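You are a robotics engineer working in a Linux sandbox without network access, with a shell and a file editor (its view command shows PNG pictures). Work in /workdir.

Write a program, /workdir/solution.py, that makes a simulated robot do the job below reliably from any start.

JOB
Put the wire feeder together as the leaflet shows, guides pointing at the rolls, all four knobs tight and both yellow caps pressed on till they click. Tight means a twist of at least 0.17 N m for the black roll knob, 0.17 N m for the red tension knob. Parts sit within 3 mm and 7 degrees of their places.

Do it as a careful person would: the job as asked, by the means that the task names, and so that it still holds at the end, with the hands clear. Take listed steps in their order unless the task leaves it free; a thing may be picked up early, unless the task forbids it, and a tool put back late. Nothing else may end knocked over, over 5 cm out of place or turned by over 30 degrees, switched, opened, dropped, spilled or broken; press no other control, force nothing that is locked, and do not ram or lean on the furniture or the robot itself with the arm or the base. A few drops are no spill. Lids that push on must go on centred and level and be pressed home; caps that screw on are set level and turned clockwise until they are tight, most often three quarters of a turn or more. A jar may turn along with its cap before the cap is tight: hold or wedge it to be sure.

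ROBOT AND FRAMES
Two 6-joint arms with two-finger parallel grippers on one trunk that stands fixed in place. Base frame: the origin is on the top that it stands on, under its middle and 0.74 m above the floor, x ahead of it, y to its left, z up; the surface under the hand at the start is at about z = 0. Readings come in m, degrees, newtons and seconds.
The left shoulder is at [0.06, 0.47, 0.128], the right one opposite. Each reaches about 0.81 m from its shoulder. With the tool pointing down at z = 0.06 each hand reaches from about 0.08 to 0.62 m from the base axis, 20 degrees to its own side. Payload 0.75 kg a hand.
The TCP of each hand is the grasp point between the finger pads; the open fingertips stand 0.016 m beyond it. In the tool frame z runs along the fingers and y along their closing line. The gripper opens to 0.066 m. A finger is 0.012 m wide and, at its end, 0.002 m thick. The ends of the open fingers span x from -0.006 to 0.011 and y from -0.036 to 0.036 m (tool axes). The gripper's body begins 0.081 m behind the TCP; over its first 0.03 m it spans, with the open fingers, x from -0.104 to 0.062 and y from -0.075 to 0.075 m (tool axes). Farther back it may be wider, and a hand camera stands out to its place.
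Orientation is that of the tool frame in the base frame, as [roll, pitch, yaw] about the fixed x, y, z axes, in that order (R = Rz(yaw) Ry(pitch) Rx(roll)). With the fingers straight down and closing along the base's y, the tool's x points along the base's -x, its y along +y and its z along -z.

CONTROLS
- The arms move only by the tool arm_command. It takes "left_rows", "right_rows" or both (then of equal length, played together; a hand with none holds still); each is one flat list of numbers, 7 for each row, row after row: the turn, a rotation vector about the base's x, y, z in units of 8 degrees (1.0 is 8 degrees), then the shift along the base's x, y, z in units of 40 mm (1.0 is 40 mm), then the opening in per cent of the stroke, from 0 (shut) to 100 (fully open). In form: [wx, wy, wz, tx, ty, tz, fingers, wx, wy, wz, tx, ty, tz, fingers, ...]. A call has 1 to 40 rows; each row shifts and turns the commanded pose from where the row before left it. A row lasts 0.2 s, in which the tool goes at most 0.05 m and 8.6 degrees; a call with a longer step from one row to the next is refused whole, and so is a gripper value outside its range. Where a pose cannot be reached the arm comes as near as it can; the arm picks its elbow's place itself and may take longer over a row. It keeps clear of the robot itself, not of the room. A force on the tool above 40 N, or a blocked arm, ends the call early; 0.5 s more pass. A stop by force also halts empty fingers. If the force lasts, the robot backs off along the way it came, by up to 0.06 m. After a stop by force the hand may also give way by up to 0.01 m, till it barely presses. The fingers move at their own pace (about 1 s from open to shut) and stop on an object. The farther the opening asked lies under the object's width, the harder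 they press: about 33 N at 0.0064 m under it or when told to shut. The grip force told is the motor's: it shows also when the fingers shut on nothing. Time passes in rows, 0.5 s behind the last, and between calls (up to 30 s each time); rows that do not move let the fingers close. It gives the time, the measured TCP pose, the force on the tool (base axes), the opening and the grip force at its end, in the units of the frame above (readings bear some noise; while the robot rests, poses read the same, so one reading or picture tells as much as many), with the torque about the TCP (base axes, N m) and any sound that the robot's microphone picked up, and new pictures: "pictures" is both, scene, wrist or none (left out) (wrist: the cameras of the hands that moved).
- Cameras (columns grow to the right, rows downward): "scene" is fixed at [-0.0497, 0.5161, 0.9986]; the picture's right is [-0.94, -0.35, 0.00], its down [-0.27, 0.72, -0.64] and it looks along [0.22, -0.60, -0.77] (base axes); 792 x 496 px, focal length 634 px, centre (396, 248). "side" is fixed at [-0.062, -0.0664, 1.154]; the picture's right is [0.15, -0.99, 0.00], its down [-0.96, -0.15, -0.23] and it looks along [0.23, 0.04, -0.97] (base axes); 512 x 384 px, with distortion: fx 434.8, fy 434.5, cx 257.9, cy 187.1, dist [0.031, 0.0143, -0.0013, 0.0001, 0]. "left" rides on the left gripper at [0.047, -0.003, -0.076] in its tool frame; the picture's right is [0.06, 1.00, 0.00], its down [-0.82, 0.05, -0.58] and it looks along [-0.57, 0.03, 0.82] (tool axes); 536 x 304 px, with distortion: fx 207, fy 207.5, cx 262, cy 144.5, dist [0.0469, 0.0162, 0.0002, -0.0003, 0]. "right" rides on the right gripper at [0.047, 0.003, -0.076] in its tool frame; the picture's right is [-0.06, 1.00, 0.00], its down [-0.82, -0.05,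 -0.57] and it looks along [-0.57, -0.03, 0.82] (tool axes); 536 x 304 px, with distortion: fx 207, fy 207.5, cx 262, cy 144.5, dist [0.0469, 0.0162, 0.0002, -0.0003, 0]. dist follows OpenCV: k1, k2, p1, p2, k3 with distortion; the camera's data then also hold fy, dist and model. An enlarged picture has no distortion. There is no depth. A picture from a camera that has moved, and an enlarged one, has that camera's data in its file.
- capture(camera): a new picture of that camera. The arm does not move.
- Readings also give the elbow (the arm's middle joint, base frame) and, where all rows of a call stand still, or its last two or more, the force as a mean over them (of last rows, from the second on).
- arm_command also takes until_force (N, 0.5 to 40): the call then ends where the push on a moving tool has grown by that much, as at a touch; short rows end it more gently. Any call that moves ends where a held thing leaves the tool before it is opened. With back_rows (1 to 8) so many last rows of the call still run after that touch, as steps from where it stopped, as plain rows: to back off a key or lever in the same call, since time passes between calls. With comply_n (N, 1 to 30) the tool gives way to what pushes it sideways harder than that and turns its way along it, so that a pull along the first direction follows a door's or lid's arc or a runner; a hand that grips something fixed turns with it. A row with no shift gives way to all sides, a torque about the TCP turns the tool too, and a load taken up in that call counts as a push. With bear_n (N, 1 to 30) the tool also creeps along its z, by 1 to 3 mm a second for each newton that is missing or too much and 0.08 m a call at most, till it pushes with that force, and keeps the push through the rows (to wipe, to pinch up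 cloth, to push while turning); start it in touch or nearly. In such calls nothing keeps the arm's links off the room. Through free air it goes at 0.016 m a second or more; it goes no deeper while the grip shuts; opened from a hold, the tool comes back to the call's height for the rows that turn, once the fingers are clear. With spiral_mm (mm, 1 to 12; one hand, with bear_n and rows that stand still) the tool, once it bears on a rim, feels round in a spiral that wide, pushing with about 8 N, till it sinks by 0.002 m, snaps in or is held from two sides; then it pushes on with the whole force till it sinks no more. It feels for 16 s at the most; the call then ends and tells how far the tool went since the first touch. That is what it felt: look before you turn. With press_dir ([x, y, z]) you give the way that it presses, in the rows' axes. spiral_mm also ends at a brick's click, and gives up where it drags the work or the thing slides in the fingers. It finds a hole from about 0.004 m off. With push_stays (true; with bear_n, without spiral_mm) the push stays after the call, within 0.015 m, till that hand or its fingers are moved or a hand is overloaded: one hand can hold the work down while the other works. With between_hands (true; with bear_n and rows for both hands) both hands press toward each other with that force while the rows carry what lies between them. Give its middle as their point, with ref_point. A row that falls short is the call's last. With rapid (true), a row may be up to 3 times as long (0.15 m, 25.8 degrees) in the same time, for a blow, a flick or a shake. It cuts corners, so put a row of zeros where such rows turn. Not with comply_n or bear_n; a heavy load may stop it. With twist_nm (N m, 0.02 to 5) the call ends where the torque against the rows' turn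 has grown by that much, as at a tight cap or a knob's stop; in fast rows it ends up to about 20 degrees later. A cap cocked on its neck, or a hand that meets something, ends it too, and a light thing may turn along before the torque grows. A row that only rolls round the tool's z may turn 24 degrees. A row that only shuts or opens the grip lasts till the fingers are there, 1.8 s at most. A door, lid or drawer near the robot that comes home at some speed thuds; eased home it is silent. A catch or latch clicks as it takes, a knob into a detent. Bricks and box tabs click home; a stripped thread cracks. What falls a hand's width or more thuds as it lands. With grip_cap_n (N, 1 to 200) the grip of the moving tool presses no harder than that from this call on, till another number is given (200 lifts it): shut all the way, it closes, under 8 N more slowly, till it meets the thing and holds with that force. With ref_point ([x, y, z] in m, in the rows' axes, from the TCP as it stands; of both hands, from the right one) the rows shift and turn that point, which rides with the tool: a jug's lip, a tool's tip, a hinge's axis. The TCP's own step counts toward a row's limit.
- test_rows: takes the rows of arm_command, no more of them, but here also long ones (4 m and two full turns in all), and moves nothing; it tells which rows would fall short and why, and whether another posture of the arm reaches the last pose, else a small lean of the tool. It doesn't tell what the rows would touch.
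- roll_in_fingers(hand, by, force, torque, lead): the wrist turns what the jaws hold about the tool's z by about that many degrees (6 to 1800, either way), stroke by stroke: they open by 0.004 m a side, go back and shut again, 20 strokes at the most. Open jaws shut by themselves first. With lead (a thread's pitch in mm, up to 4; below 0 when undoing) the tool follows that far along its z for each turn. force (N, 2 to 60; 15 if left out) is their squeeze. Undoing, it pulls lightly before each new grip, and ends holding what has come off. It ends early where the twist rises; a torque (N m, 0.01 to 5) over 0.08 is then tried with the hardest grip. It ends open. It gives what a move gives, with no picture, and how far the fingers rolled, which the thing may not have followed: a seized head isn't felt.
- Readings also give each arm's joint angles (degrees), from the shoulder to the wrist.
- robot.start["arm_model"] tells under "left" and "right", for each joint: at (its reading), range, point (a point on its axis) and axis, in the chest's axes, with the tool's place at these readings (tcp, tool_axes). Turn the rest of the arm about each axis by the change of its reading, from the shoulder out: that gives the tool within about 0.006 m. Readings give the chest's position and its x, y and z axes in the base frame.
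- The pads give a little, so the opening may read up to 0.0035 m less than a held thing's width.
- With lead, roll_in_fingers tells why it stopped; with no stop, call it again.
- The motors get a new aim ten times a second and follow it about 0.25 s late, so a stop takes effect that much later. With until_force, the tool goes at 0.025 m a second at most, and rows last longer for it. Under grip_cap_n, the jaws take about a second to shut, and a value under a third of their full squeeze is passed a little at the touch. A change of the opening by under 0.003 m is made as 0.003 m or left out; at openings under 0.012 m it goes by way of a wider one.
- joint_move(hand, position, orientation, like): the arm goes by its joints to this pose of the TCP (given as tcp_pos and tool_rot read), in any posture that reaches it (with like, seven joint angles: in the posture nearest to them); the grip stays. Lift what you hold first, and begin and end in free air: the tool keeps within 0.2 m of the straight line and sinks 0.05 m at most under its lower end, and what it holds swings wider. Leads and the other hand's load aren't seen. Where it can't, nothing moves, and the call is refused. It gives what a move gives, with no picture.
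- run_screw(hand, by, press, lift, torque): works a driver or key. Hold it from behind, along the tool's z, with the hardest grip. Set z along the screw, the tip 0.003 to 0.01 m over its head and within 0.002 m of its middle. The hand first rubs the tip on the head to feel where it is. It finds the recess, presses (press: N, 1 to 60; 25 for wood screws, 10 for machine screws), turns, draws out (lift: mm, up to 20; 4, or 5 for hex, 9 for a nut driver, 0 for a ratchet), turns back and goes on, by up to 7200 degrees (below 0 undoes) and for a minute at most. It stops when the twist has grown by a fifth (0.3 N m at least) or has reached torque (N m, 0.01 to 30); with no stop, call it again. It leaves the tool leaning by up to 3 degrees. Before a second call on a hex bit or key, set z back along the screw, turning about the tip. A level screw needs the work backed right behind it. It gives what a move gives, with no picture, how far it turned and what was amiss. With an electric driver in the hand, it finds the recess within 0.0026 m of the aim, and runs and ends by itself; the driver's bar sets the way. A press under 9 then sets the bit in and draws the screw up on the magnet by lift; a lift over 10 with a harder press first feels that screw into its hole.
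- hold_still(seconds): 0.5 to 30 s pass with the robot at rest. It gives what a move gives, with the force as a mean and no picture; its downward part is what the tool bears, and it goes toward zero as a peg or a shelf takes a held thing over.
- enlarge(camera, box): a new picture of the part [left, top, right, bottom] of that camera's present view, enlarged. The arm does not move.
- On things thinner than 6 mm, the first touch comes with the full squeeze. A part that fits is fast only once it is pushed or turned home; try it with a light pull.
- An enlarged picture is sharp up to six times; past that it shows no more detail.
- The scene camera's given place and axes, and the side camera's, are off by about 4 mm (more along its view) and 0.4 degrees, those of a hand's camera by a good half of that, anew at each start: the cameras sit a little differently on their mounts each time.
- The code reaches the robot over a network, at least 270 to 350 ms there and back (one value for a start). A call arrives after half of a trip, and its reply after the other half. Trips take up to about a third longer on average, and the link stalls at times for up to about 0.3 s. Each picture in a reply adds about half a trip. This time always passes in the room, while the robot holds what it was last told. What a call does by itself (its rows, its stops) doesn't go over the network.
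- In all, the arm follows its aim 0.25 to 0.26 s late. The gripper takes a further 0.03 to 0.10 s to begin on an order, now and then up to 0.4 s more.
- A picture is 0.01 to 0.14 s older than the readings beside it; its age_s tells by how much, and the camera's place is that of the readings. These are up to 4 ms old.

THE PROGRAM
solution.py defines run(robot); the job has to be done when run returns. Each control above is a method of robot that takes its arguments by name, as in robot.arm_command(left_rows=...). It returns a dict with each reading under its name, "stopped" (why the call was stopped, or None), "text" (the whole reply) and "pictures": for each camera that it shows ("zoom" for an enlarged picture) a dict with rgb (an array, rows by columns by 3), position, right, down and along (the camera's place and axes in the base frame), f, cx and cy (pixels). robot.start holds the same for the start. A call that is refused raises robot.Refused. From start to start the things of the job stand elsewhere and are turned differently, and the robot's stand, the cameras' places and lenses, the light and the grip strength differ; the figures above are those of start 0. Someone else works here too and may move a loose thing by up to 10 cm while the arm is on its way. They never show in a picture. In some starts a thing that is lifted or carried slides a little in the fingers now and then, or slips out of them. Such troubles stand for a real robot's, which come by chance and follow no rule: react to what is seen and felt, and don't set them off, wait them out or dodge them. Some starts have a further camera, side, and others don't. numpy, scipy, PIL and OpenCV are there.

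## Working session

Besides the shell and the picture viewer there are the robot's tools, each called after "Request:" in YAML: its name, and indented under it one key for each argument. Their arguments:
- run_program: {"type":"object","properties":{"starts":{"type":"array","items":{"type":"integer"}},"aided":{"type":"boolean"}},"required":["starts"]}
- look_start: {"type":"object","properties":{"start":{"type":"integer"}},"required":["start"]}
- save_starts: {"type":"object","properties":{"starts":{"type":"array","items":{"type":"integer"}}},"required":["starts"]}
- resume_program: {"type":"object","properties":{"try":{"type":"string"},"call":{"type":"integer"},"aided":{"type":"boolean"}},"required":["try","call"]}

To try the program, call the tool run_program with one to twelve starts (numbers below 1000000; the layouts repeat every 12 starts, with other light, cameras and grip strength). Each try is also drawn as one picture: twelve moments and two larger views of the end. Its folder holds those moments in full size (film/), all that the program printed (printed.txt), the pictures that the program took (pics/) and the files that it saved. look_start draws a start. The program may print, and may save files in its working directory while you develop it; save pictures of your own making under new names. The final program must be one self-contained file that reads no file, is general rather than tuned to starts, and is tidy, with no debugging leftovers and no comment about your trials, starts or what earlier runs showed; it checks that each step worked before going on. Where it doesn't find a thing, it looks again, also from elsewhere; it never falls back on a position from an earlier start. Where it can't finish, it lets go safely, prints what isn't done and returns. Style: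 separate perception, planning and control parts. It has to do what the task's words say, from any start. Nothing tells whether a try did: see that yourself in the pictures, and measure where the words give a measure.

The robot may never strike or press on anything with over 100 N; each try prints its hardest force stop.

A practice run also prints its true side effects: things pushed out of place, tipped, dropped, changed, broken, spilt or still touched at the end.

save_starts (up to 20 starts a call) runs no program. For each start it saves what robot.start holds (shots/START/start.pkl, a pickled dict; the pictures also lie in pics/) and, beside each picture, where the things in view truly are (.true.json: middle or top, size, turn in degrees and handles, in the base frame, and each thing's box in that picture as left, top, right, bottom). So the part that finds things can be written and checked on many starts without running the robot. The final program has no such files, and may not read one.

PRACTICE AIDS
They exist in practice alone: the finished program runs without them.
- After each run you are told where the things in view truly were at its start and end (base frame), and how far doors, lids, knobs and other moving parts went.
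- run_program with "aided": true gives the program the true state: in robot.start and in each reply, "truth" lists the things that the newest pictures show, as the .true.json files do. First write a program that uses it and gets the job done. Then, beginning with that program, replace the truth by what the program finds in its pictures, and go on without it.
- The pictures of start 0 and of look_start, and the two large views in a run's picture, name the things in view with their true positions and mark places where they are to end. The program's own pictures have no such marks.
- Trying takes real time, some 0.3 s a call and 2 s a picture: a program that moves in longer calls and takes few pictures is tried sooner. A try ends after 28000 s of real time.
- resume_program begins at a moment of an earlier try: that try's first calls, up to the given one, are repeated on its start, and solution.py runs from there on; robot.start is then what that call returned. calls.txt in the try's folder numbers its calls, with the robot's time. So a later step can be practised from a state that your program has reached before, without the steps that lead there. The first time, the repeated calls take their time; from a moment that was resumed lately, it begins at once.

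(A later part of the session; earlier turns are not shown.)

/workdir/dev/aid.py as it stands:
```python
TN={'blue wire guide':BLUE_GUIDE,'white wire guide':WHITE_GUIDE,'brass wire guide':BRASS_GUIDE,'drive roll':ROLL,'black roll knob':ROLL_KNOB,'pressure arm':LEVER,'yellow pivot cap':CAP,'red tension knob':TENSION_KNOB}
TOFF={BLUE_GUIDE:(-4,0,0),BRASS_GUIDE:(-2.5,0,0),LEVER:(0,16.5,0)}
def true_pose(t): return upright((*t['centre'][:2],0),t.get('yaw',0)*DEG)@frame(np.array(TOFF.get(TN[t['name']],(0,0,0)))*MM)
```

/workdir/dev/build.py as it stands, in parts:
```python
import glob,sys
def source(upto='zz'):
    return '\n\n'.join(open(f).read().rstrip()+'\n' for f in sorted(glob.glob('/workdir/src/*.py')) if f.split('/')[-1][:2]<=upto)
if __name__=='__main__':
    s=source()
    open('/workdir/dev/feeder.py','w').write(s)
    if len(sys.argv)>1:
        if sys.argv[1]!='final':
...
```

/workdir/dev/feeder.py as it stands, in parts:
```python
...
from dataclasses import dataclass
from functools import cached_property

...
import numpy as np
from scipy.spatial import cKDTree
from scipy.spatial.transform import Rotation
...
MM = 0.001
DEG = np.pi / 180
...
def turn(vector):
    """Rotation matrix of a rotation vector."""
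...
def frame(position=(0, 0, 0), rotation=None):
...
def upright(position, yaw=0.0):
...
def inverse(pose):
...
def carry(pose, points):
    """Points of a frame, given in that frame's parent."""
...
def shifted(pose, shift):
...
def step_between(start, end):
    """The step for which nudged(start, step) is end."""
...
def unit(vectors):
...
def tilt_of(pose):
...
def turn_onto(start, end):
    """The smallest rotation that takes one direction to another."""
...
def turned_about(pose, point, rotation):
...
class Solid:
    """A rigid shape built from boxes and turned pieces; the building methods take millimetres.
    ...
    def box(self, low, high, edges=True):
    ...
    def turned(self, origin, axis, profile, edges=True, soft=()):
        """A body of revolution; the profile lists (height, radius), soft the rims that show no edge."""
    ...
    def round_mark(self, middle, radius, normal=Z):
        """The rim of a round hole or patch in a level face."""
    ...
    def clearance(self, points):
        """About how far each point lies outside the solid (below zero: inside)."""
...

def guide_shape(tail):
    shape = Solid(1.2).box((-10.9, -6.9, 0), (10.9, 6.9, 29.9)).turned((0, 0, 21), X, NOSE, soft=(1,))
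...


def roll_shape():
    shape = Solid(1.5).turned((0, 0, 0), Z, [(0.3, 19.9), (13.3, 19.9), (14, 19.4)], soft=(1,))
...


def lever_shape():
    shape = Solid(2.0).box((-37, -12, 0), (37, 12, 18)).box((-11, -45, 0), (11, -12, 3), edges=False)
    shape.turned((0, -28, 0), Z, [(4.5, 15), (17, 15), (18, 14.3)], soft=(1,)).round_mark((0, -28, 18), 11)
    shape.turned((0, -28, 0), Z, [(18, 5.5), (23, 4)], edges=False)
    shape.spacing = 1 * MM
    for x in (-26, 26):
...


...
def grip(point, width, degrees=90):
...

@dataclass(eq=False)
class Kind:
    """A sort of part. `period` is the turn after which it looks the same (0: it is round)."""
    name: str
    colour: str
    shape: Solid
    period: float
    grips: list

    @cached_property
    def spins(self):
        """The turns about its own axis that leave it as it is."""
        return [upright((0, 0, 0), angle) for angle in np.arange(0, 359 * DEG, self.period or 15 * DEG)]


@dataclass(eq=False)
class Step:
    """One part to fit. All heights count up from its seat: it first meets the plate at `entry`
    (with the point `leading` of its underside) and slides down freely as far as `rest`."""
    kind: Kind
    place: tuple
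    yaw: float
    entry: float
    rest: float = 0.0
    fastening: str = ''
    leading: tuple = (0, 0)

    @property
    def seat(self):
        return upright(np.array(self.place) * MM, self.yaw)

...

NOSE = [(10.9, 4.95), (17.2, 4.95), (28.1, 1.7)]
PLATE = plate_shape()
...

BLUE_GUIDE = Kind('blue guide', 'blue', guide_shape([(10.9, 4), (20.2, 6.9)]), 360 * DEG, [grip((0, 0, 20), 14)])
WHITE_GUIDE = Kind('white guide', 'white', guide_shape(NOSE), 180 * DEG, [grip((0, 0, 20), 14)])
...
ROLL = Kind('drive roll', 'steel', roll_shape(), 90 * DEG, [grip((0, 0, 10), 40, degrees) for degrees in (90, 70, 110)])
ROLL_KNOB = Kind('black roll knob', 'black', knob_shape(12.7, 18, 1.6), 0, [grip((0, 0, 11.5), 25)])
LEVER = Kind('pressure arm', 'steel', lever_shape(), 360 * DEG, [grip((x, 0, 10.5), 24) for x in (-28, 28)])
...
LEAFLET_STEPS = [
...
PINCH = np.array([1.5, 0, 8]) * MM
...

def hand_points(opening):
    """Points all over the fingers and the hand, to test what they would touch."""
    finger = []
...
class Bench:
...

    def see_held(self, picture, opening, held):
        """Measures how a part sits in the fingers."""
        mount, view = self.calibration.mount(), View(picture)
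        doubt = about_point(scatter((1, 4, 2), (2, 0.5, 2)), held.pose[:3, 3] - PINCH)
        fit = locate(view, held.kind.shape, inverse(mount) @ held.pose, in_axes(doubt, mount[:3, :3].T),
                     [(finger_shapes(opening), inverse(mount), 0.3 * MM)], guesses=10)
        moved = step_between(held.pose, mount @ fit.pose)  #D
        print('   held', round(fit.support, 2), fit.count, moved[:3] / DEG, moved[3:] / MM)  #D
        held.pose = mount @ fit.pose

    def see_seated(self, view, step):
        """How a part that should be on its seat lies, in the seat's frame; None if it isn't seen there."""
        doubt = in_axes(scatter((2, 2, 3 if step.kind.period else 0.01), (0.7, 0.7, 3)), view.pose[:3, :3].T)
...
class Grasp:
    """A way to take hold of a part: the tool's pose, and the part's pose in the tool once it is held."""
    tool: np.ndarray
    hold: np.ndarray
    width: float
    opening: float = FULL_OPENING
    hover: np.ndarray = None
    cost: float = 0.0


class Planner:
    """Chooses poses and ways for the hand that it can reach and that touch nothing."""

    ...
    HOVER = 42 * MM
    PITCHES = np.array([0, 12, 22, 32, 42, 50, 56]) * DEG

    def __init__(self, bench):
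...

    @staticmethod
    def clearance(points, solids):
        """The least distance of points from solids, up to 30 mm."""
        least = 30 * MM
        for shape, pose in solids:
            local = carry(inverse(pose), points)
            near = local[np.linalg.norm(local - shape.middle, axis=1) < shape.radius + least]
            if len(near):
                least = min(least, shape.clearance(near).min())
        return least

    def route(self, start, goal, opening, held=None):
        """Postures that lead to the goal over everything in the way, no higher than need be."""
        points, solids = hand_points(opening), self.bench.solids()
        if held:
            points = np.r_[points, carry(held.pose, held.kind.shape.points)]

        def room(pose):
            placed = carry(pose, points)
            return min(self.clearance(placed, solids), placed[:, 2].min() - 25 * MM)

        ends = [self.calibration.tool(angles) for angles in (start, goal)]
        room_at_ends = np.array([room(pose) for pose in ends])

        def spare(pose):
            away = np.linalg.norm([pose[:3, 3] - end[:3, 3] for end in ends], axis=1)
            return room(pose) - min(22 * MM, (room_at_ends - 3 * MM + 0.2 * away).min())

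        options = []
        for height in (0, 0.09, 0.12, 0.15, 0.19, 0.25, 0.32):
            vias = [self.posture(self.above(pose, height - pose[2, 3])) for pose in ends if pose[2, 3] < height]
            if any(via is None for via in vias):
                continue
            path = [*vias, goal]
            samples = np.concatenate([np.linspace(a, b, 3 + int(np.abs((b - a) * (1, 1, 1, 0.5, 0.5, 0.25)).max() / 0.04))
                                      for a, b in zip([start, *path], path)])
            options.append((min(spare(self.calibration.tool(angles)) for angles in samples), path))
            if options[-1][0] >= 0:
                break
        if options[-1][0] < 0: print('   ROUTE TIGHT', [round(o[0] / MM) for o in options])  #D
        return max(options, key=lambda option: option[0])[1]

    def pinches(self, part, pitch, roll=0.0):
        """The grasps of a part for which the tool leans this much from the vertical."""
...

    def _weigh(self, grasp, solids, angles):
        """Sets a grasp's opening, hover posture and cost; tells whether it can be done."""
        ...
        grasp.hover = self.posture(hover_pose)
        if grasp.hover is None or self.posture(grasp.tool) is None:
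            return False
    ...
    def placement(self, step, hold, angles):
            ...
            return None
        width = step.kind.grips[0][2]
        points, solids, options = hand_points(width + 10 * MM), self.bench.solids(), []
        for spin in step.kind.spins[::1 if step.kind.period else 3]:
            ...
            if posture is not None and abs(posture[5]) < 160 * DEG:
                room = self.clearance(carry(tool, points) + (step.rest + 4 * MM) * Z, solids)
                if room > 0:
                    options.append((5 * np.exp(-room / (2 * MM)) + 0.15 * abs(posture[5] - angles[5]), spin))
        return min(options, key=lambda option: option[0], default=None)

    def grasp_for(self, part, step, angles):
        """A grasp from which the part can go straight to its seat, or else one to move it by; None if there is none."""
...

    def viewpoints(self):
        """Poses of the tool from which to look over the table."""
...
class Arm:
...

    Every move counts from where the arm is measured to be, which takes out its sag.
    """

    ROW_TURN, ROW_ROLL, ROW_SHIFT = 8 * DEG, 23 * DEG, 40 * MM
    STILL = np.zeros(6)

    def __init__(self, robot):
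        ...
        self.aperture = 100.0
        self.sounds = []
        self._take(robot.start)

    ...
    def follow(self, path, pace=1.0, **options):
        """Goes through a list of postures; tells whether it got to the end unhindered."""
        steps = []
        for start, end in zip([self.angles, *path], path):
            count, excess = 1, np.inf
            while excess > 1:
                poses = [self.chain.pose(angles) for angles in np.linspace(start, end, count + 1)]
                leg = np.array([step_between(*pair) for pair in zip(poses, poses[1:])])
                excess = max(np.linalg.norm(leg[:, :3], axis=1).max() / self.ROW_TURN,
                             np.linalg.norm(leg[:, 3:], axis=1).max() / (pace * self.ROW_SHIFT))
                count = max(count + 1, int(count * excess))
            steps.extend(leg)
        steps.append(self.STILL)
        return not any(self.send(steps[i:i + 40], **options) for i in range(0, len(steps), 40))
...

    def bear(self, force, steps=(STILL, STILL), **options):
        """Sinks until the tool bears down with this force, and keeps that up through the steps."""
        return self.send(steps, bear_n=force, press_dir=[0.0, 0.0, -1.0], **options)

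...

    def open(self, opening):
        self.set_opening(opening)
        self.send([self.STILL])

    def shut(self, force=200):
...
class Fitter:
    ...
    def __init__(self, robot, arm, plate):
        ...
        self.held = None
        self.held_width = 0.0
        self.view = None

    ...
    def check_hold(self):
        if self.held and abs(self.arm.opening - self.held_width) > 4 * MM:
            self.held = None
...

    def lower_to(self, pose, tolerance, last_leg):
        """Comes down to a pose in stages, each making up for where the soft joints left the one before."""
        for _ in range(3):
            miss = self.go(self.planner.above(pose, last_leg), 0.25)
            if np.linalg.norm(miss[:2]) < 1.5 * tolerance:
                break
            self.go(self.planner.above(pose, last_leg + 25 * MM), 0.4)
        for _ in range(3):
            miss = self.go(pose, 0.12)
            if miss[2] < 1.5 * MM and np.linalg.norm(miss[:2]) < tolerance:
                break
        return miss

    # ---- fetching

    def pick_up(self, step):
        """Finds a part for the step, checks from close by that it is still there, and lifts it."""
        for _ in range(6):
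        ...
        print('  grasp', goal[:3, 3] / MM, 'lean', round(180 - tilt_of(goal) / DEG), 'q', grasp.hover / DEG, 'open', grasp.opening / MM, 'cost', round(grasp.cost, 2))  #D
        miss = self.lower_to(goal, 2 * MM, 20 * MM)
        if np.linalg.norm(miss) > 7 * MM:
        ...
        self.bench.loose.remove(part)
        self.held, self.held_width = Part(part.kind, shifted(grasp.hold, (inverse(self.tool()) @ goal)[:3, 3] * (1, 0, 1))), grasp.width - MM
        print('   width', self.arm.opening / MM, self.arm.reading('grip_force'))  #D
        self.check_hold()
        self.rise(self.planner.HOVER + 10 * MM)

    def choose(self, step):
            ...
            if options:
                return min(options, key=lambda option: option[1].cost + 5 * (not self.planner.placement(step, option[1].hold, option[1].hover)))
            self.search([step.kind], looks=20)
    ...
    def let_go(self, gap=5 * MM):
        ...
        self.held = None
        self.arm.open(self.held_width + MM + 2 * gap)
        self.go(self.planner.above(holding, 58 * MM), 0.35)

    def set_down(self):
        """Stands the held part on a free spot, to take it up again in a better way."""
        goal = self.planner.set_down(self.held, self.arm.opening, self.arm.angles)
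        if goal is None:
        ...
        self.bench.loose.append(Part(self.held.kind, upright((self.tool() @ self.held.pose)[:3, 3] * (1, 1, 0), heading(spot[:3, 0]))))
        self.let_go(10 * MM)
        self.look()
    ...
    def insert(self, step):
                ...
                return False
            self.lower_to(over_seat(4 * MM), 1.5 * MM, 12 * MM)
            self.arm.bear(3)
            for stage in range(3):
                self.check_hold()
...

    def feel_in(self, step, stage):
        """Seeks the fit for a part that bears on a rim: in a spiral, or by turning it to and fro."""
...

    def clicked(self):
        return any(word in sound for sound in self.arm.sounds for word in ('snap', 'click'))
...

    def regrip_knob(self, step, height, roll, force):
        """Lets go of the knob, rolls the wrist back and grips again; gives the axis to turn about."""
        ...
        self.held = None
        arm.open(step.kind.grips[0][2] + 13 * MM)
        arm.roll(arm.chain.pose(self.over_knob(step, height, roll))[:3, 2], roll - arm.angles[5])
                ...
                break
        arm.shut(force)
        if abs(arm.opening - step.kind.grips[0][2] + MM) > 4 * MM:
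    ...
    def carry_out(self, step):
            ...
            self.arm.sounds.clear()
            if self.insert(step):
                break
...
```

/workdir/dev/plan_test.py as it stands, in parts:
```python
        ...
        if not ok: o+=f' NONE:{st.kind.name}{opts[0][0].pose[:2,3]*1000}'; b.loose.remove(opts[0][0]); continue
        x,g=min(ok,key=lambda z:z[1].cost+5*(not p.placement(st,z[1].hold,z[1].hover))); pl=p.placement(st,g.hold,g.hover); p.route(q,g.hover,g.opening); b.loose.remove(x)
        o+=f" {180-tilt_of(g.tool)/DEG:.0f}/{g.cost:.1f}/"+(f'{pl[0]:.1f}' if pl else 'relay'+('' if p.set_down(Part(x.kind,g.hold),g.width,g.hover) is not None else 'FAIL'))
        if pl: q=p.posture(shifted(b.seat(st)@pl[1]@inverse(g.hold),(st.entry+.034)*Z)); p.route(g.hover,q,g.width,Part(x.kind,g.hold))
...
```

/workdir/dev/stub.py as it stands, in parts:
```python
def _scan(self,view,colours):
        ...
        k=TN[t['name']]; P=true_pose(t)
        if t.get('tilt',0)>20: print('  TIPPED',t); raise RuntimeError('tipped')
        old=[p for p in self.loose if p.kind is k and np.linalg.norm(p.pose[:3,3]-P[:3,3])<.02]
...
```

```bash
cd /workdir; python3 - <<'E'
import re
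def sub(f,a,b,cnt=1):
    s=open(f).read(); assert a in s,(f,a); open(f,'w').write(s.replace(a,b,cnt))
def between(f,a,b,new):
    s=open(f).read(); i=s.index(a); j=s.index(b,i) if b else len(s); open(f,'w').write(s[:i]+new+s[j:])
open('dev/ed.py','w').write('''import glob
def path(f): return glob.glob(f'/workdir/src/{f}*')[0] if '/' not in f else f
def sub(f,a,b,cnt=1):
    f=path(f); s=open(f).read(); assert a in s,(f,a); open(f,'w').write(s.replace(a,b,cnt))
def between(f,a,b,new):
    f=path(f); s=open(f).read(); i=s.index(a); j=s.index(b,i) if b else len(s); open(f,'w').write(s[:i]+new+s[j:])
''')
import sys; sys.path.insert(0,'dev')
from ed import *
sub('00','from scipy.spatial import cKDTree','from scipy.spatial import ConvexHull, cKDTree')
between('20','def lever_shape','    shape.spacing = 1 * MM','''def lever_shape():
    shape = Solid(2.0).box((-37, -12, 0), (37, 12, 18)).box((-11, -42, 0), (11, -12, 3), edges=False)
    shape.turned((0, -31.1, 0), Z, [(5, 15.1), (18.5, 15.1), (19.3, 14.5)], soft=(1,)).round_mark((0, -31.1, 19.3), 11.1)
    shape.turned((0, -31.1, 0), Z, [(19.3, 5.5), (23, 4.5)], edges=False)
''')
between('20','''    """A sort of part.''','@dataclass(eq=False)\nclass Step','''    """A sort of part. `period` is the turn after which it looks the same (0: it is round).
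    Its `grips` are firm enough to fit it by; the `spare_grips` only serve to move it."""
    name: str
    colour: str
    shape: Solid
    period: float
    grips: list
    spare_grips: tuple = ()

    @cached_property
    def spins(self):
        """The turns about its own axis that leave it as it is."""
        return [upright((0, 0, 0), angle) for angle in np.arange(0, 359 * DEG, self.period or 15 * DEG)]

    @cached_property
    def rests(self):
        """The poses in which it can lie on a level top, with its middle over the origin; upright comes first."""
        faces, middle, downs = ConvexHull(self.shape.points).equations, self.shape.middle, []
        for face in faces[np.argsort(faces[:, 2])]:
            under_middle = middle - face[:3] * (face[:3] @ middle + face[3])
            stable = (faces @ np.r_[under_middle, 1]).max() < 1e-9
            if stable and all(spin[:3, :3] @ down @ face[:3] < 0.93 for down in downs for spin in self.spins):
                downs.append(face[:3])
        poses = [frame(rotation=turn_onto(unit(down + 1e-9 * Y), -Z)) @ frame(-middle) for down in downs]
        return [shifted(pose, -carry(pose, self.shape.points)[:, 2].min() * Z) for pose in poses]


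''')
between('20','BLUE_GUIDE = ','ROLL_KNOB = ','''BLUE_GUIDE = guide('blue guide', 'blue', [(10.9, 4), (20.2, 6.9)])
WHITE_GUIDE = guide('white guide', 'white', NOSE)
BRASS_GUIDE = guide('brass guide', 'yellow', [(10.9, 5.5), (23, 5.5)])
ROLL = Kind('drive roll', 'steel', roll_shape(), 90 * DEG, [grip((0, 0, 11.5), 40, degrees) for degrees in (90, 75, 105)])
''')
sub('20','''NOSE = [(10.9''','''def guide(name, colour, tail):
    shape = Solid(1.2).box((-10.9, -6.9, 0), (10.9, 6.9, 29.9)).turned((0, 0, 21), X, NOSE, soft=(1,))
    shape.turned((0, 0, 21), -X, tail, soft=range(1, len(tail) - 1))
    front, back = NOSE[-1][0], tail[-1][0]
    end_to_end = grip(((front - back) / 2, 0, 21), front + back, 0)
    return Kind(name, colour, shape, (180 if tail is NOSE else 360) * DEG, [grip((0, 0, 20), 14)], (end_to_end,))


NOSE = [(10.9''')
between('20','def guide_shape','def roll_shape','')

# planner
between('55','    tool: np.ndarray','class Planner','''    tool: np.ndarray
    hold: np.ndarray
    width: float
    firm: bool
    opening: float = FULL_OPENING
    hover: np.ndarray = None
    cost: float = 0.0


''')
sub('55','    PITCHES = np.array([0, 12, 22, 32, 42, 50, 56]) * DEG\n','''    PITCHES = np.array([0, 12, 22, 32, 42, 48, 54]) * DEG
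    ROLLS = np.array([0, 10, 18]) * DEG
    DETOUR = 3.0
''')
between('55','    def pinches','    def _weigh','''    def pinches(self, part, firm, pitch, roll):
        """The grasps of a part for which the tool leans this much from the vertical."""
        for spin, (point, closing, width) in itertools.product(part.kind.spins, part.kind.grips if firm else part.kind.spare_grips):
            pose = part.pose @ spin
            point, closing = carry(pose, point), pose[:3, :3] @ closing
            if abs(closing[2]) > 0.14:
                continue
            sides = (closing, -closing) if part.kind.period > np.pi else (closing,)
            for across, lean in itertools.product(sides, {(r, p, 0.0) for r in (-roll, roll) for p in (-pitch, pitch)}):
                down = unit(across[2] * across - Z)
                axes = np.column_stack([np.cross(across, down), across, down]) @ turn(lean)
                tool = frame(point - axes @ PINCH, axes)
                too_deep = max(0.0, 1.5 * MM - carry(tool, hand_points(width + 16 * MM))[:, 2].min()) / -axes[2, 2]
                if too_deep < 5.5 * MM:
                    tool = shifted(tool, -too_deep * axes[:, 2])
                    yield Grasp(tool, inverse(tool) @ turned_about(pose, point, turn_onto(across, axes[:, 1])), width, firm)

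''')
sub('55','''                    options.append((5 * np.exp(-room / (2 * MM)) + 0.15 * abs(posture[5] - angles[5]), spin))''',
'''                    options.append((5 * np.exp(-room / (3 * MM)) + 0.15 * abs(posture[5] - angles[5]) + 1.5 * out_of_view, spin))''')
sub('55','''        width = step.kind.grips[0][2]
        points, solids, options = hand_points(width + 10 * MM), self.bench.solids(), []''','''        out_of_view = carry(hold, step.kind.shape.points)[:, 0].max() > 45 * MM
        points, solids, options = hand_points(step.kind.grips[0][2] + 10 * MM), self.bench.solids(), []''')
sub('55','(step.rest + 4 * MM) * Z, solids)','(step.rest + 2 * MM) * Z, solids)')
between('55','    def grasp_for','    def viewpoints','''    @staticmethod
    def best_rest(kind, hold, width):
        """The most upright way in which a part held like this can be laid on the table."""
        depths = [-carry(rest @ inverse(hold), hand_points(width + 20 * MM))[:, 2].min() for rest in kind.rests]
        return kind.rests[np.argmin(np.maximum(depths, 4 * MM))]

    def grasp_for(self, part, step, angles):
        """The best grasp of a part, or None. One that can't take it straight to its seat has the cost of a detour."""
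        def least_cost(firm, pitch, roll):
            return 2.5 * pitch + 8 * roll + (0 if firm and max(pitch, roll) < 15 * DEG else self.DETOUR) + (0 if firm else 1)

        solids, best = self.bench.solids(but=part), None
        for way in sorted(itertools.product((True, False), self.PITCHES, self.ROLLS), key=lambda way: least_cost(*way)):
            for grasp in self.pinches(part, *way):
                rest = self.best_rest(part.kind, grasp.hold, grasp.width)
                cost = least_cost(*way) + 2 * self.DETOUR * tilt_of(rest)
                if (best and cost >= best.cost) or not self._weigh(grasp, solids, angles):
                    continue
                grasp.cost += cost
                if cost < self.DETOUR and not (best and grasp.cost >= best.cost):
                    placement = self.placement(step, grasp.hold, grasp.hover)
                    grasp.cost += min(placement[0], 0.9 * self.DETOUR) if placement else self.DETOUR
                if not best or grasp.cost < best.cost:
                    best = grasp
            if best and best.cost <= least_cost(*way):
                break
        return best

    def set_down(self, held, width, angles):
        """A pose for a held part on a free spot of the table within easy reach, or None."""
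        solids, here = self.bench.solids(), self.calibration.tool(angles)[:3, 3]
        out = TABLE_GRID - self.chain.shoulder * (1, 1, 0)
        spots = TABLE_GRID[(np.abs(np.linalg.norm(out, axis=1) - 0.36) < 0.16) & self.bench.bare_table()]
        room = np.min([shape.clearance(carry(inverse(pose), spots + 5 * MM * Z)) for shape, pose in solids], axis=0)
        merit = np.minimum(room - held.kind.shape.radius, 45 * MM) - 0.05 * np.linalg.norm(spots - here, axis=1)
        points, rest = hand_points(min(width + 24 * MM, FULL_OPENING)), self.best_rest(held.kind, held.pose, width)
        for spot in spots[np.argsort(-merit)[:90:3]]:
            options = []
            for yaw in np.arange(0, 360, 30) * DEG:
                pose = upright(spot, yaw) @ rest
                tool = pose @ inverse(held.pose)
                posture = self.posture(tool)
                if (posture is not None and self.clearance(carry(tool, points), solids) > 12 * MM
                        and self.posture(self.above(tool, self.HOVER)) is not None):
                    options.append((abs(posture[5] - angles[5]) + abs(posture[3]), pose))
            if options:
                return min(options, key=lambda option: option[0])[1]
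        return None

''')
sub('25','def hand_points(opening):','@cache\ndef hand_points(opening):')
sub('00','from functools import cached_property','from functools import cache, cached_property')

# arm
sub('60','''    Every move counts from where the arm is measured to be, which takes out its sag.
''','''    Every move counts from where the arm is measured to be, which takes out its sag. A joint trails
    its command by its SLACK, so one that changes direction is given that much ahead.
''')
sub('60','''    STILL = np.zeros(6)
''','''    SLACK = np.array([0.12, 0.58, 0.45, 0.12, 0.2, 0.2]) * DEG
    STILL = np.zeros(6)
''')
sub('60','''        self.sounds = []
''','''        self.trailing = np.zeros(6)
        self.sounds = []
''')
between('60','        steps = []\n        for start','                leg = ','''        steps = []
        for start, end in zip([self.angles, *path], path):
            lead = np.clip(self.trailing + self.SLACK * (end - start) / (0.6 * DEG), -self.SLACK, self.SLACK) - self.trailing
            self.trailing += lead
            count, excess = 1, np.inf
            while excess > 1:
                poses = [self.chain.pose(angles) for angles in np.linspace(start, end, count + 1)]
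''')
sub('60','''            steps.extend(leg)
''','''            steps += [step_between(poses[0], self.chain.pose(start + lead)), *leg]
''')
sub('60','''    def bear(self, force, steps=(STILL, STILL), **options):
        """Sinks until the tool bears down with this force, and keeps that up through the steps."""
        return self.send(steps,''','''    def bear(self, force, rows, steps=(), **options):
        """Sinks for so many rows, until the tool bears down with this force, and keeps that up through the steps."""
        return self.send([self.STILL] * rows + list(steps),''')
sub('60','''    def open(self, opening):
''','''    def open(self, opening):
        if self.aperture == 0:
            self.trailing = np.zeros(6)
''')

# bench
between('45','    def see_held','    def see_seated','''    def see_held(self, picture, opening, held):
        """Measures how a part sits in the fingers, where it may slide along the pads and turn between them."""
        mount, view = self.calibration.mount(), View(picture)
        yaw = 0.01 if not held.kind.period else 3 if held.kind is ROLL else 0.4
        doubt = about_point(scatter((0.4, 4, yaw), (2, 0.3, 2)), held.pose[:3, 3] - PINCH)
        fit = locate(view, held.kind.shape, inverse(mount) @ held.pose, in_axes(doubt, mount[:3, :3].T),
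                     [(finger_shapes(opening), inverse(mount), 0.3 * MM)], guesses=30)
        moved = step_between(held.pose, mount @ fit.pose)  #D
        print('   held', round(fit.support, 2), fit.count, moved[:3] / DEG, moved[3:] / MM)  #D
        held.pose = mount @ fit.pose

''')

# job
between('70','    def lower_to','    # ---- fetching','''    def lower_to(self, pose, tolerance, last_leg):
        """Comes down to a pose in stages, each making up for where the soft joints left the one before."""
        for again in range(3):
            if again:
                self.go(self.planner.above(pose, last_leg + 20 * MM), 0.4)
            if np.hypot(*self.go(self.planner.above(pose, last_leg), 0.25)[:2]) > 3.5 * MM:
                self.go(self.planner.above(pose, last_leg - 3 * MM), 0.12)
            miss = self.go(pose, 0.12)
            if miss[2] > 8 * MM:
                raise Setback('something is in the way')
            if miss[2] > 2 * MM:
                miss = self.go(pose, 0.12)
            if np.hypot(*miss[:2]) < tolerance:
                break
        return miss

''')
sub('70','''        self.held_width = 0.0
''','''        self.grasp = None
''')
sub('70','abs(self.arm.opening - self.held_width) > 4 * MM','abs(self.arm.opening + MM - self.grasp.width) > 4 * MM')
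sub('70','''self.held, self.held_width = Part(part.kind, shifted(grasp.hold, (inverse(self.tool()) @ goal)[:3, 3] * (1, 0, 1))), grasp.width - MM''','''self.held, self.grasp = Part(part.kind, shifted(grasp.hold, (inverse(self.tool()) @ goal)[:3, 3] * (1, 0, 1))), grasp''')
sub('70','''option[1].cost + 5 * (not self.planner.placement(step, option[1].hold, option[1].hover)))''','option[1].cost)')
sub('70','self.arm.open(self.held_width + MM + 2 * gap)','self.arm.open(self.arm.opening + MM + 2 * gap)')
sub('70','self.lower_to(goal, 2 * MM, 20 * MM)','self.lower_to(goal, 2.5 * MM, 22 * MM)')
sub('70','self.rise(self.planner.HOVER + 10 * MM)','self.rise(self.planner.HOVER)')
sub('70','self.planner.above(holding, 58 * MM)','self.planner.above(holding, 50 * MM)')
between('70','        goal = self.planner.set_down','        self.let_go(10','''        spot = self.planner.set_down(self.held, self.grasp.width, self.arm.angles)
        if spot is None:
            raise Setback('there is no free spot to set the part down')
        print('  set down at', spot[:3, 3] / MM, tilt_of(spot) / DEG)  #D
        self.travel(self.planner.posture(self.planner.above(spot @ inverse(self.held.pose), self.planner.HOVER)))
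        self.look()
        self.lower_to(shifted(spot @ inverse(self.held.pose), 3 * MM * Z), 6 * MM, 15 * MM)
        self.arm.bear(4, 5)
        place = (self.tool() @ self.held.pose)[:3, 3]
        print('   down', (place - spot[:3, 3]) / MM)  #D
        self.bench.loose.append(Part(self.held.kind, shifted(spot, (place - spot[:3, 3]) * (1, 1, 0))))
''')
sub('70','''            self.lower_to(over_seat(4 * MM), 1.5 * MM, 12 * MM)
            self.arm.bear(3)
''','''            self.lower_to(over_seat(3 * MM), 1.8 * MM, 12 * MM)
            self.sink(step)
''')
between('70','    def feel_in','    def clicked','''    def sink(self, step):
        """Bears down lightly for as long as the part goes down."""
        before, above = np.inf, self.off_seat(step)[1]
        while step.rest + MM < above < before - 2 * MM:
            self.arm.bear(5, 4 + int((above - step.rest) / (3 * MM)))
            before, above = above, self.off_seat(step)[1]

    def feel_in(self, step, stage):
        """Seeks the fit for a part that bears on a rim: in a spiral, or by turning it to and fro."""
        print('   FEEL', stage)  #D
        partly_in = self.off_seat(step)[1] < step.entry - 3.5 * MM
        if step.kind.period and (stage == 1) != partly_in:
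            self.arm.bear(4, 0, np.repeat((1, -1, -1, 1), 4)[:, None] * np.r_[Z * DEG, 0, 0, 0])
            self.sink(step)
        else:
            self.arm.bear(6, 2, spiral_mm=4)

    def press_home(self, step):
        """Presses the held cap down till it clicks."""
        for force in (14, 22, 30):
            if self.clicked():
                return
            self.arm.bear(force, 10)
            self.off_seat(step)  #D
        if not self.clicked():
            raise Setback('the cap did not click')

''')
between('70','''        arm.open(step.kind.grips[0][2] + 13''','        arm.shut(force)','''        arm.open(step.kind.grips[0][2] + 20 * MM)
        self.centre_on_knob(step, height, 3 * MM)
        arm.roll(arm.chain.pose(self.over_knob(step, height, roll))[:3, 2], roll - arm.angles[5])
        posture = self.centre_on_knob(step, height, 1.5 * MM)
''')
sub('70','''    def regrip_knob(''','''    def centre_on_knob(self, step, height, tolerance):
        posture = self.over_knob(step, height, self.arm.angles[5])
        for _ in range(3):
            miss = step_between(self.calibration.tool(posture), self.tool())
            if np.linalg.norm(miss * (0.05, 0.05, 0, 1, 1, 0.5)) < tolerance:
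                break
            self.go(self.calibration.tool(posture), 0.3)
        return posture

    def regrip_knob(''')
sub('70','            if self.insert(step):','            if self.grasp.firm and self.insert(step):')
sub('dev/plan_test.py',"key=lambda z:z[1].cost+5*(not p.placement(st,z[1].hold,z[1].hover))); pl=p.placement","key=lambda z:z[1].cost); pl=g.firm and p.placement")
sub('dev/plan_test.py',"/{g.cost:.1f}/","{'' if g.firm else 'S'}/{g.cost:.1f}/")
E
python3 dev/build.py; cd dev; python3 -c "
from feeder import *
for k in dict.fromkeys(s.kind for s in LEAFLET_STEPS): print(k.name,[r[2,:3].round(2).tolist() for r in k.rests])"; OPENBLAS_NUM_THREADS=1 python3 plan_test.py | grep -v leaflet
```

```text
blue guide [[0.0, 0.0, 1.0], [-0.75, -0.0, 0.66], [0.84, -0.0, 0.54], [0.0, 1.0, 0.0], [1.0, -0.0, 0.0], [0.0, -1.0, 0.0], [0.0, -0.0, -1.0]]
white guide [[0.0, 0.0, 1.0], [0.75, -0.0, 0.66], [0.0, 1.0, 0.0], [0.0, -0.0, -1.0]]
brass guide [[0.0, 0.0, 1.0], [-0.75, -0.0, 0.66], [0.79, -0.0, 0.61], [0.0, 1.0, 0.0], [0.0, -1.0, 0.0], [0.0, -0.0, -1.0]]
drive roll [[0.0, 0.0, 1.0], [0.0, 1.0, 0.0], [0.5, 0.87, 0.0], [0.87, 0.5, 0.0], [0.0, -0.0, -1.0]]
black roll knob [[0.0, 0.0, 1.0], [-0.87, 0.5, 0.0], [0.0, -0.0, -1.0]]
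pressure arm [[0.0, 0.0, 1.0], [0.0, -1.0, 0.0], [0.0, 1.0, 0.0], [-0.75, 0.66, -0.03], [0.75, 0.66, -0.03], [0.0, -0.13, -0.99]]
yellow cap [[0.0, 0.0, 1.0], [1.0, -0.0, 0.0], [-0.62, 0.36, -0.69], [0.0, -0.0, -1.0]]
red tension knob [[0.0, 0.0, 1.0], [-0.87, 0.5, 0.0], [0.0, -0.0, -1.0]]
0  12/1.8/1.0 10/4.7/0.8 12/3.4/1.2 0/0.3/0.2 12/1.3/0.3 0/0.2/0.1 0/0.2/0.1 0/1.3/1.2 0/1.7/1.1 0/0.4/0.3 0/0.6/0.3 0/0.2/0.1 0/0.2/0.0 13
1  12/1.9/1.0 0/3.8/0.7 0/1.3/1.2 0/0.5/0.4 12/1.0/0.3 0/0.9/0.1 12/0.8/0.2 0/1.9/1.3 0/1.8/1.4 0/0.4/0.3 0/0.6/0.3 0/0.5/0.1 0/0.5/0.1 15
2  12/2.2/1.3 0/0.8/0.7 0/0.8/0.7 0/0.5/0.4 16/2.2/0.2 0/0.2/0.1 48/5.5/relay 0/2.1/1.8 0/2.3/1.4 0/0.4/0.3 0/0.4/0.3 0/0.2/0.1 0/0.2/0.1 17
3  0/1.1/0.9 0/0.9/0.7 0/1.5/1.0 0/0.5/0.3 0/0.6/0.3 12/0.7/0.1 32/4.8/relay 16/2.6/0.5 0/2.2/1.4 0/0.9/0.4 0/1.1/0.3 0/0.2/0.1 0/0.3/0.1 14
4  10/3.0/1.0 0/1.9/0.7 16/3.5/1.3 0/0.3/0.3 12/1.7/0.4 0/0.2/0.1 16/2.1/0.1 10/2.8/0.8 0/2.1/1.3 0/0.4/0.3 0/0.4/0.3 0/0.2/0.1 0/0.2/0.1 18
5  16/6.5/1.1 0/0.8/0.7 12/2.7/1.2 12/0.8/0.2 0/1.5/0.5 0/0.2/0.1 32/4.6/relay 10/2.2/0.5 0/1.7/1.3 0/1.3/0.3 0/1.0/0.3 0/0.3/0.1 0/0.2/0.1 18
6  0/1.9/0.7 NONE:white guide[302. -39.] 0/1.4/1.2 10/2.0/0.4 16/2.3/0.2 0/0.2/0.1 32/4.5/relay 0/1.7/1.1 0/1.7/1.5 0/0.5/0.3 0/0.7/0.3 0/0.2/0.1 0/0.2/0.1 18
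7  0/1.6/0.8 22S/8.6/relay 0/2.3/1.0 0/0.5/0.3 0/0.5/0.3 0/0.2/0.1 16/2.1/0.1 0/1.7/1.2 0/2.0/1.3 0/0.4/0.3 0/1.2/0.3 0/0.2/0.1 0/0.3/0.1 17
8  0S/5.2/relay 0/2.4/0.8 12/1.9/1.1 0/0.4/0.2 22/4.2/relay 0/1.7/0.2 54/6.5/relay 0/2.0/1.5 0/3.0/1.1 0/0.4/0.3 0/0.4/0.3 0/0.2/0.1 0/0.2/0.1 25
9  0/2.2/0.7 0/0.8/0.7 16/6.0/1.2 0/0.5/0.2 12/1.1/0.4 0/0.2/0.1 42/5.0/relay 0/1.4/1.2 0/1.7/1.5 0/0.4/0.3 0/0.4/0.3 0/0.2/0.1 0/0.2/0.1 16
10  0/1.0/0.7 0/0.8/0.7 0/1.9/1.2 0/0.8/0.3 12/1.2/0.4 0/0.4/0.1 22/4.1/relay 0/2.3/1.8 10/2.7/1.0 0/0.4/0.3 0/0.4/0.3 0/0.2/0.1 0/0.2/0.1 13
11  12/1.9/1.2 0/2.8/0.8 0/1.2/1.0 0/0.4/0.3 10/1.9/0.3 0/1.0/0.1 16/2.1/0.1 0/1.6/1.1 0/1.7/1.4 0/0.4/0.3 0/0.5/0.3 0/0.2/0.1 0/0.2/0.1 15
```

```bash
cd /workdir/dev; cat > map.py <<'E'
from plan_test import *
ims=[]
for s in map(int,sys.argv[1:]):
    b,p=bench_of(s); im=np.full((520,600,3),255,np.uint8); P=lambda w:np.int32(np.c_[(0.1-w[:,1])*2000,(.42-w[:,0])*2000])
    for sh,po in b.solids():
        for c in sh.corners: cv2.polylines(im,[cv2.convexHull(P(carry(po,c)))],True,(0,0,0))
    for st in LEAFLET_STEPS[:3]:
        x=[x for x in b.loose if x.kind is st.kind][0]; g=p.grasp_for(x,st,p.chain.rest)
        if g:
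            w=carry(g.tool,hand_points(g.opening))
            for q,z in zip(P(w),w[:,2]):
                if z<.04: cv2.circle(im,tuple(map(int,q)),2,(255,0,0),-1)
        b.loose.remove(x)
    ims.append(im)
mont(ims,'/workdir/tmp/a.png',3)
E
OPENBLAS_NUM_THREADS=1 python3 map.py 0 5 6 7 8 9 >/dev/null
```

```text
(no output)
```

View /workdir/tmp/a.png

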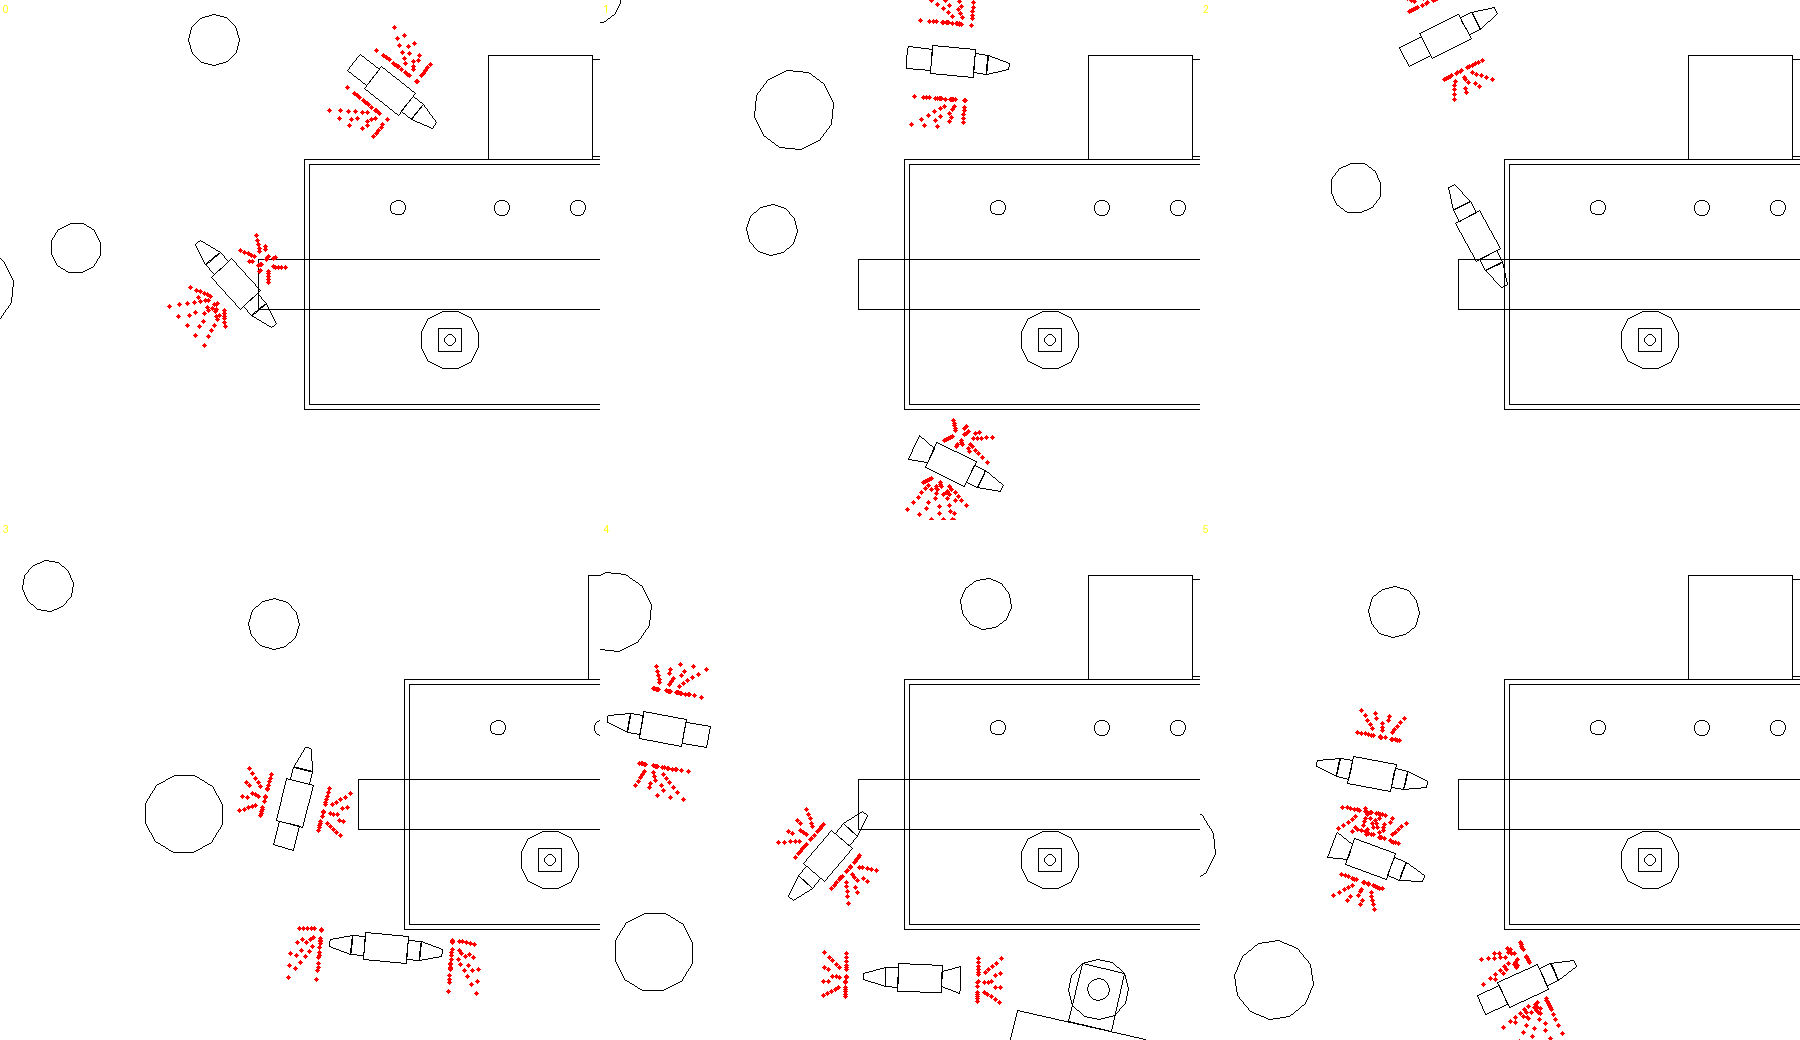

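```bash
cd /workdir; python3 - <<'E'
import sys; sys.path.insert(0,'dev')
from ed import *
between('20',"    end_to_end = grip(","\n\nNOSE","""    spare_grips = (grip((15, 0, 24), 10), grip((3 - back, 0, 24), 2 * tail[-1][1]), grip(((front - back) / 2, 0, 21), front + back, 0))
    return Kind(name, colour, shape, (180 if tail is NOSE else 360) * DEG, [grip((0, 0, 21), 14)], spare_grips)
""")
sub('55','5 * np.exp(-room / (3 * MM))','4 * np.exp(-room / (2 * MM))')
sub('55','return 2.5 * pitch + 8 * roll + (0 if firm and max(pitch, roll) < 15 * DEG else self.DETOUR) + (0 if firm else 1)',
 'return 3 * pitch + 12 * roll + (0 if firm and np.hypot(pitch, roll) < 15 * DEG else self.DETOUR)')
E
python3 dev/build.py dev dev/aid.py dev/stub.py; cd dev; OPENBLAS_NUM_THREADS=1 python3 plan_test.py | grep -v leaflet
```

```text
   ROUTE TIGHT [-14, -5, -1, 0, -1, -1, -1]
0  12/1.2/0.4 0/3.6/0.3 12/3.2/0.5 0/0.2/0.1 12/1.2/0.1 0/0.1/0.0 0/0.1/0.0 0/0.6/0.5 0/1.0/0.4 0/0.2/0.1 0/0.3/0.1 0/0.2/0.0 0/0.2/0.0 10
1  12/1.3/0.3 0/3.2/0.2 0/0.7/0.6 0/0.3/0.1 12/0.9/0.1 0/0.8/0.0 12/0.8/0.1 0/1.2/0.6 0/1.1/0.7 0/0.2/0.1 0/0.4/0.1 0/0.5/0.0 0/0.4/0.0 10
2  12/1.6/0.7 0/0.3/0.1 0/0.4/0.2 0/0.2/0.1 22/4.3/relay 0/0.1/0.0 48/6.1/relay 0/1.8/1.1 0/1.6/0.7 0/0.2/0.1 0/0.2/0.1 0/0.1/0.0 0/0.1/0.0 11
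3  0/0.6/0.4 0/0.3/0.2 0/0.9/0.5 0/0.3/0.1 0/0.5/0.2 12/0.7/0.0 32/5.0/relay 12/2.4/0.9 0/1.0/0.6 0/0.7/0.1 0/0.9/0.1 0/0.1/0.0 0/0.3/0.1 13
   ROUTE TIGHT [-10, -3]
   ROUTE TIGHT [-25, -12]
4  10/3.1/0.5 0/1.3/0.2 10/3.7/0.4 0/0.2/0.1 12/1.4/0.6 0/0.1/0.0 22/4.3/relay 0/3.2/relay 10/3.8/0.4 0/0.2/0.1 0/0.2/0.1 0/0.1/0.0 0/0.1/0.0 12
5  0S/4.7/relay 0/0.3/0.1 12/2.1/0.6 12/0.8/0.0 0/1.1/0.5 0/0.2/0.0 32/4.8/relay 0/1.7/1.2 0/1.6/0.6 0/1.1/0.1 0/0.7/0.1 0/0.3/0.0 0/0.1/0.0 14
6  0/1.3/0.1 22S/7.3/relay 0/0.8/0.6 10/2.6/0.2 22/4.3/relay 0/0.1/0.0 32/4.8/relay 0/0.7/0.4 0/1.0/0.8 0/0.3/0.1 0/0.5/0.1 0/0.1/0.0 0/0.1/0.0 13
7  0/1.0/0.3 0S/3.3/relay 0/1.8/0.5 0/0.3/0.2 0/0.4/0.2 0/0.1/0.0 22/4.3/relay 0/1.0/0.5 0/1.3/0.6 0/0.2/0.1 0/1.0/0.1 0/0.1/0.0 0/0.3/0.0 12
8  0S/4.2/relay 0/1.8/0.2 12/1.3/0.3 0/0.3/0.1 22/4.4/relay 0/1.6/0.0 42/7.2/relay 0/1.4/0.8 0/2.3/0.4 0/0.2/0.1 0/0.2/0.1 0/0.1/0.0 0/0.2/0.0 19
9  0/1.6/0.2 0/0.3/0.2 0S/4.3/relay 0/0.3/0.0 12/0.9/0.2 0/0.1/0.0 42/5.3/relay 0/1.1/0.5 0/1.0/0.8 0/0.2/0.1 0/0.2/0.1 0/0.1/0.0 0/0.2/0.0 14
10  0/0.4/0.2 0/0.2/0.1 0/1.3/0.7 0/0.7/0.1 12/1.2/0.2 0/0.3/0.0 22/4.3/relay 0/1.7/1.1 0/2.4/0.9 0/0.2/0.1 0/0.2/0.1 0/0.1/0.0 0/0.2/0.0 11
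11  12/1.3/0.5 0/2.3/0.2 0/0.6/0.5 0/0.3/0.1 12/2.0/0.3 0/0.7/0.0 22/4.2/relay 0/0.9/0.4 0/1.0/0.7 0/0.2/0.1 0/0.3/0.1 0/0.1/0.0 0/0.2/0.0 11
```

```bash
cd /workdir/dev; python3 layouts.py | head -12; python3 - <<'E' | grep -v leaflet
from plan_test import *
b,p=bench_of(4); b.fitted=LEAFLET_STEPS[:7]
for x in b.loose:
    if x.kind is LEVER:
        for st in LEAFLET_STEPS[7:9]:
            g=p.grasp_for(x,st,p.chain.rest); print(x.pose[:2,3]*1000,g.tool[:3,3]*1000,g.hover/DEG,g.cost,g.opening,[p.posture(p.above(g.tool,h)) is not None for h in (.06,.08,.1,.13,.2)],np.linalg.norm(p.chain.wrist(g.tool)))
E
```

```text
0 K(400,-7|57) K(296,62|58) B(105,-26|45) G(373,-97|49) R(108,111|58) R(276,113|62) L(250,-394|20) L(111,-181|29) T(169,-375|14) T(340,-372|30) W(278,-18|50) C(257,-491|20) C(396,-406|34)
1 K(388,-65|52) K(461,-14|61) B(80,-61|41) G(347,17|57) R(157,-14|47) R(239,110|61) L(132,-308|18) L(438,-312|41) T(34,-335|14) T(198,-469|14) W(309,22|55) C(323,-344|29) C(314,-460|25)
2 K(381,4|57) K(416,180|74) B(284,108|62) G(420,-95|52) R(202,96|58) R(387,76|64) L(135,-327|16) L(417,-344|38) T(269,-353|24) T(247,-423|19) W(202,-1|49) C(333,-423|28) C(450,-428|39)
3 K(329,67|60) K(447,82|67) B(150,-65|41) G(369,3|56) R(102,84|56) R(194,96|58) L(245,-410|19) L(438,-95|53) T(89,-243|23) T(432,-286|42) W(251,48|55) C(483,-301|46) C(340,-334|31)
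4 K(352,90|63) K(283,45|56) B(92,-38|43) G(457,-5|61) R(105,111|58) R(260,113|62) L(179,-205|29) L(435,-273|42) T(220,-337|21) T(381,-455|32) W(396,-24|56) C(242,-438|18) C(290,-411|24)
5 K(305,14|54) K(421,102|68) B(186,-79|41) G(389,-79|51) R(140,123|60) R(365,3|56) L(220,-383|18) L(27,-278|19) T(203,-483|14) T(253,-479|19) W(128,-81|39) C(357,-340|32) C(312,-335|29)
6 K(326,22|56) K(394,118|68) B(97,46|52) G(403,-25|56) R(216,126|62) R(281,125|63) L(125,-235|24) L(23,-323|15) T(369,-368|33) T(268,-426|21) W(302,-39|49) C(253,-483|19) C(295,-376|25)
7 K(368,-37|53) K(387,76|64) B(110,-170|30) G(281,-48|48) R(115,83|56) R(273,8|52) L(253,-394|21) L(138,-251|23) T(-1,-324|16) T(368,-529|31) W(206,-93|40) C(266,-523|21) C(379,-380|33)
8 K(378,-93|49) K(475,87|69) B(191,-56|43) G(316,71|60) R(204,73|56) R(374,94|65) L(171,-146|34) L(207,-371|18) T(279,-379|24) T(362,-336|33) W(252,-14|49) C(274,-481|21) C(340,-467|28)
9 K(386,152|70) K(374,3|57) B(249,11|52) G(188,-64|43) R(190,63|55) R(257,112|61) L(428,-368|38) L(257,-381|22) T(161,-364|15) T(354,-431|30) W(293,14|54) C(265,-474|21) C(429,-465|37)
10 K(386,-42|54) K(473,28|65) B(306,15|54) G(444,-40|58) R(100,-17|45) R(110,55|53) L(178,-267|23) L(536,-403|48) T(199,-427|15) T(350,-418|29) W(241,36|54) C(359,-350|32) C(421,-391|37)
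11 K(424,-144|49) K(311,112|63) B(127,114|59) G(291,51|57) R(135,-14|46) R(240,123|62) L(159,-126|36) L(110,-345|13) T(150,-237|25) T(214,-420|16) W(324,-17|52) C(381,-339|35) C(301,-439|24)
[ 163.3 -199.9] [ 153.3 -224.5   21.3] [ 76.8  -7.8 133.  -12.   56.2  11.5] 3.0276921816005635 0.048 [True, True, True, True, True] 0.27833230433982914
[ 163.3 -199.9] [ 169.7 -174.1   21.3] [  76.     1.3  122.4  -11.9   57.5 -169.6] 4.090208814444312 0.04 [True, False, False, False, False] 0.3287801081835535
[ 444.5 -259.5] [ 466.2 -274.7   18.5] [  25.7   23.7   89.5   -0.    66.7 -119.3] 3.471226012577741 0.048 [True, True, True, True, True] 0.4597837812095594
[ 444.5 -259.5] [ 466.2 -274.7   18.5] [  25.7   23.7   89.5   -0.    66.7 -119.3] 1.0788595504498777 0.048 [True, True, True, True, True] 0.4597837812095594
```

```bash
cd /workdir; python3 - <<'E'
import sys; sys.path.insert(0,'dev')
from ed import *
sub('55','if grasp.hover is None or self.posture(grasp.tool) is None:','if grasp.hover is None or abs(grasp.hover[5]) > 160 * DEG or self.posture(grasp.tool) is None:')
sub('dev/stub.py',"if t.get('tilt',0)>20: print('  TIPPED',t); raise RuntimeError('tipped')","if t.get('tilt',0)>20: print('  TIPPED',t); continue")
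open('dev/stub.py','a').write('''
_do=Fitter.do
def _do2(self,step):
    try: _do(self,step)
    except Setback as e:
        print('SKIPPED',e)
        if self.held: raise
Fitter.do=_do2
''')
E
python3 dev/build.py dev dev/aid.py dev/stub.py; free -m
```

```text
               total        used        free      shared  buff/cache   available
Mem:            3984         312        3624          13         268        3672
Swap:              0           0           0
```

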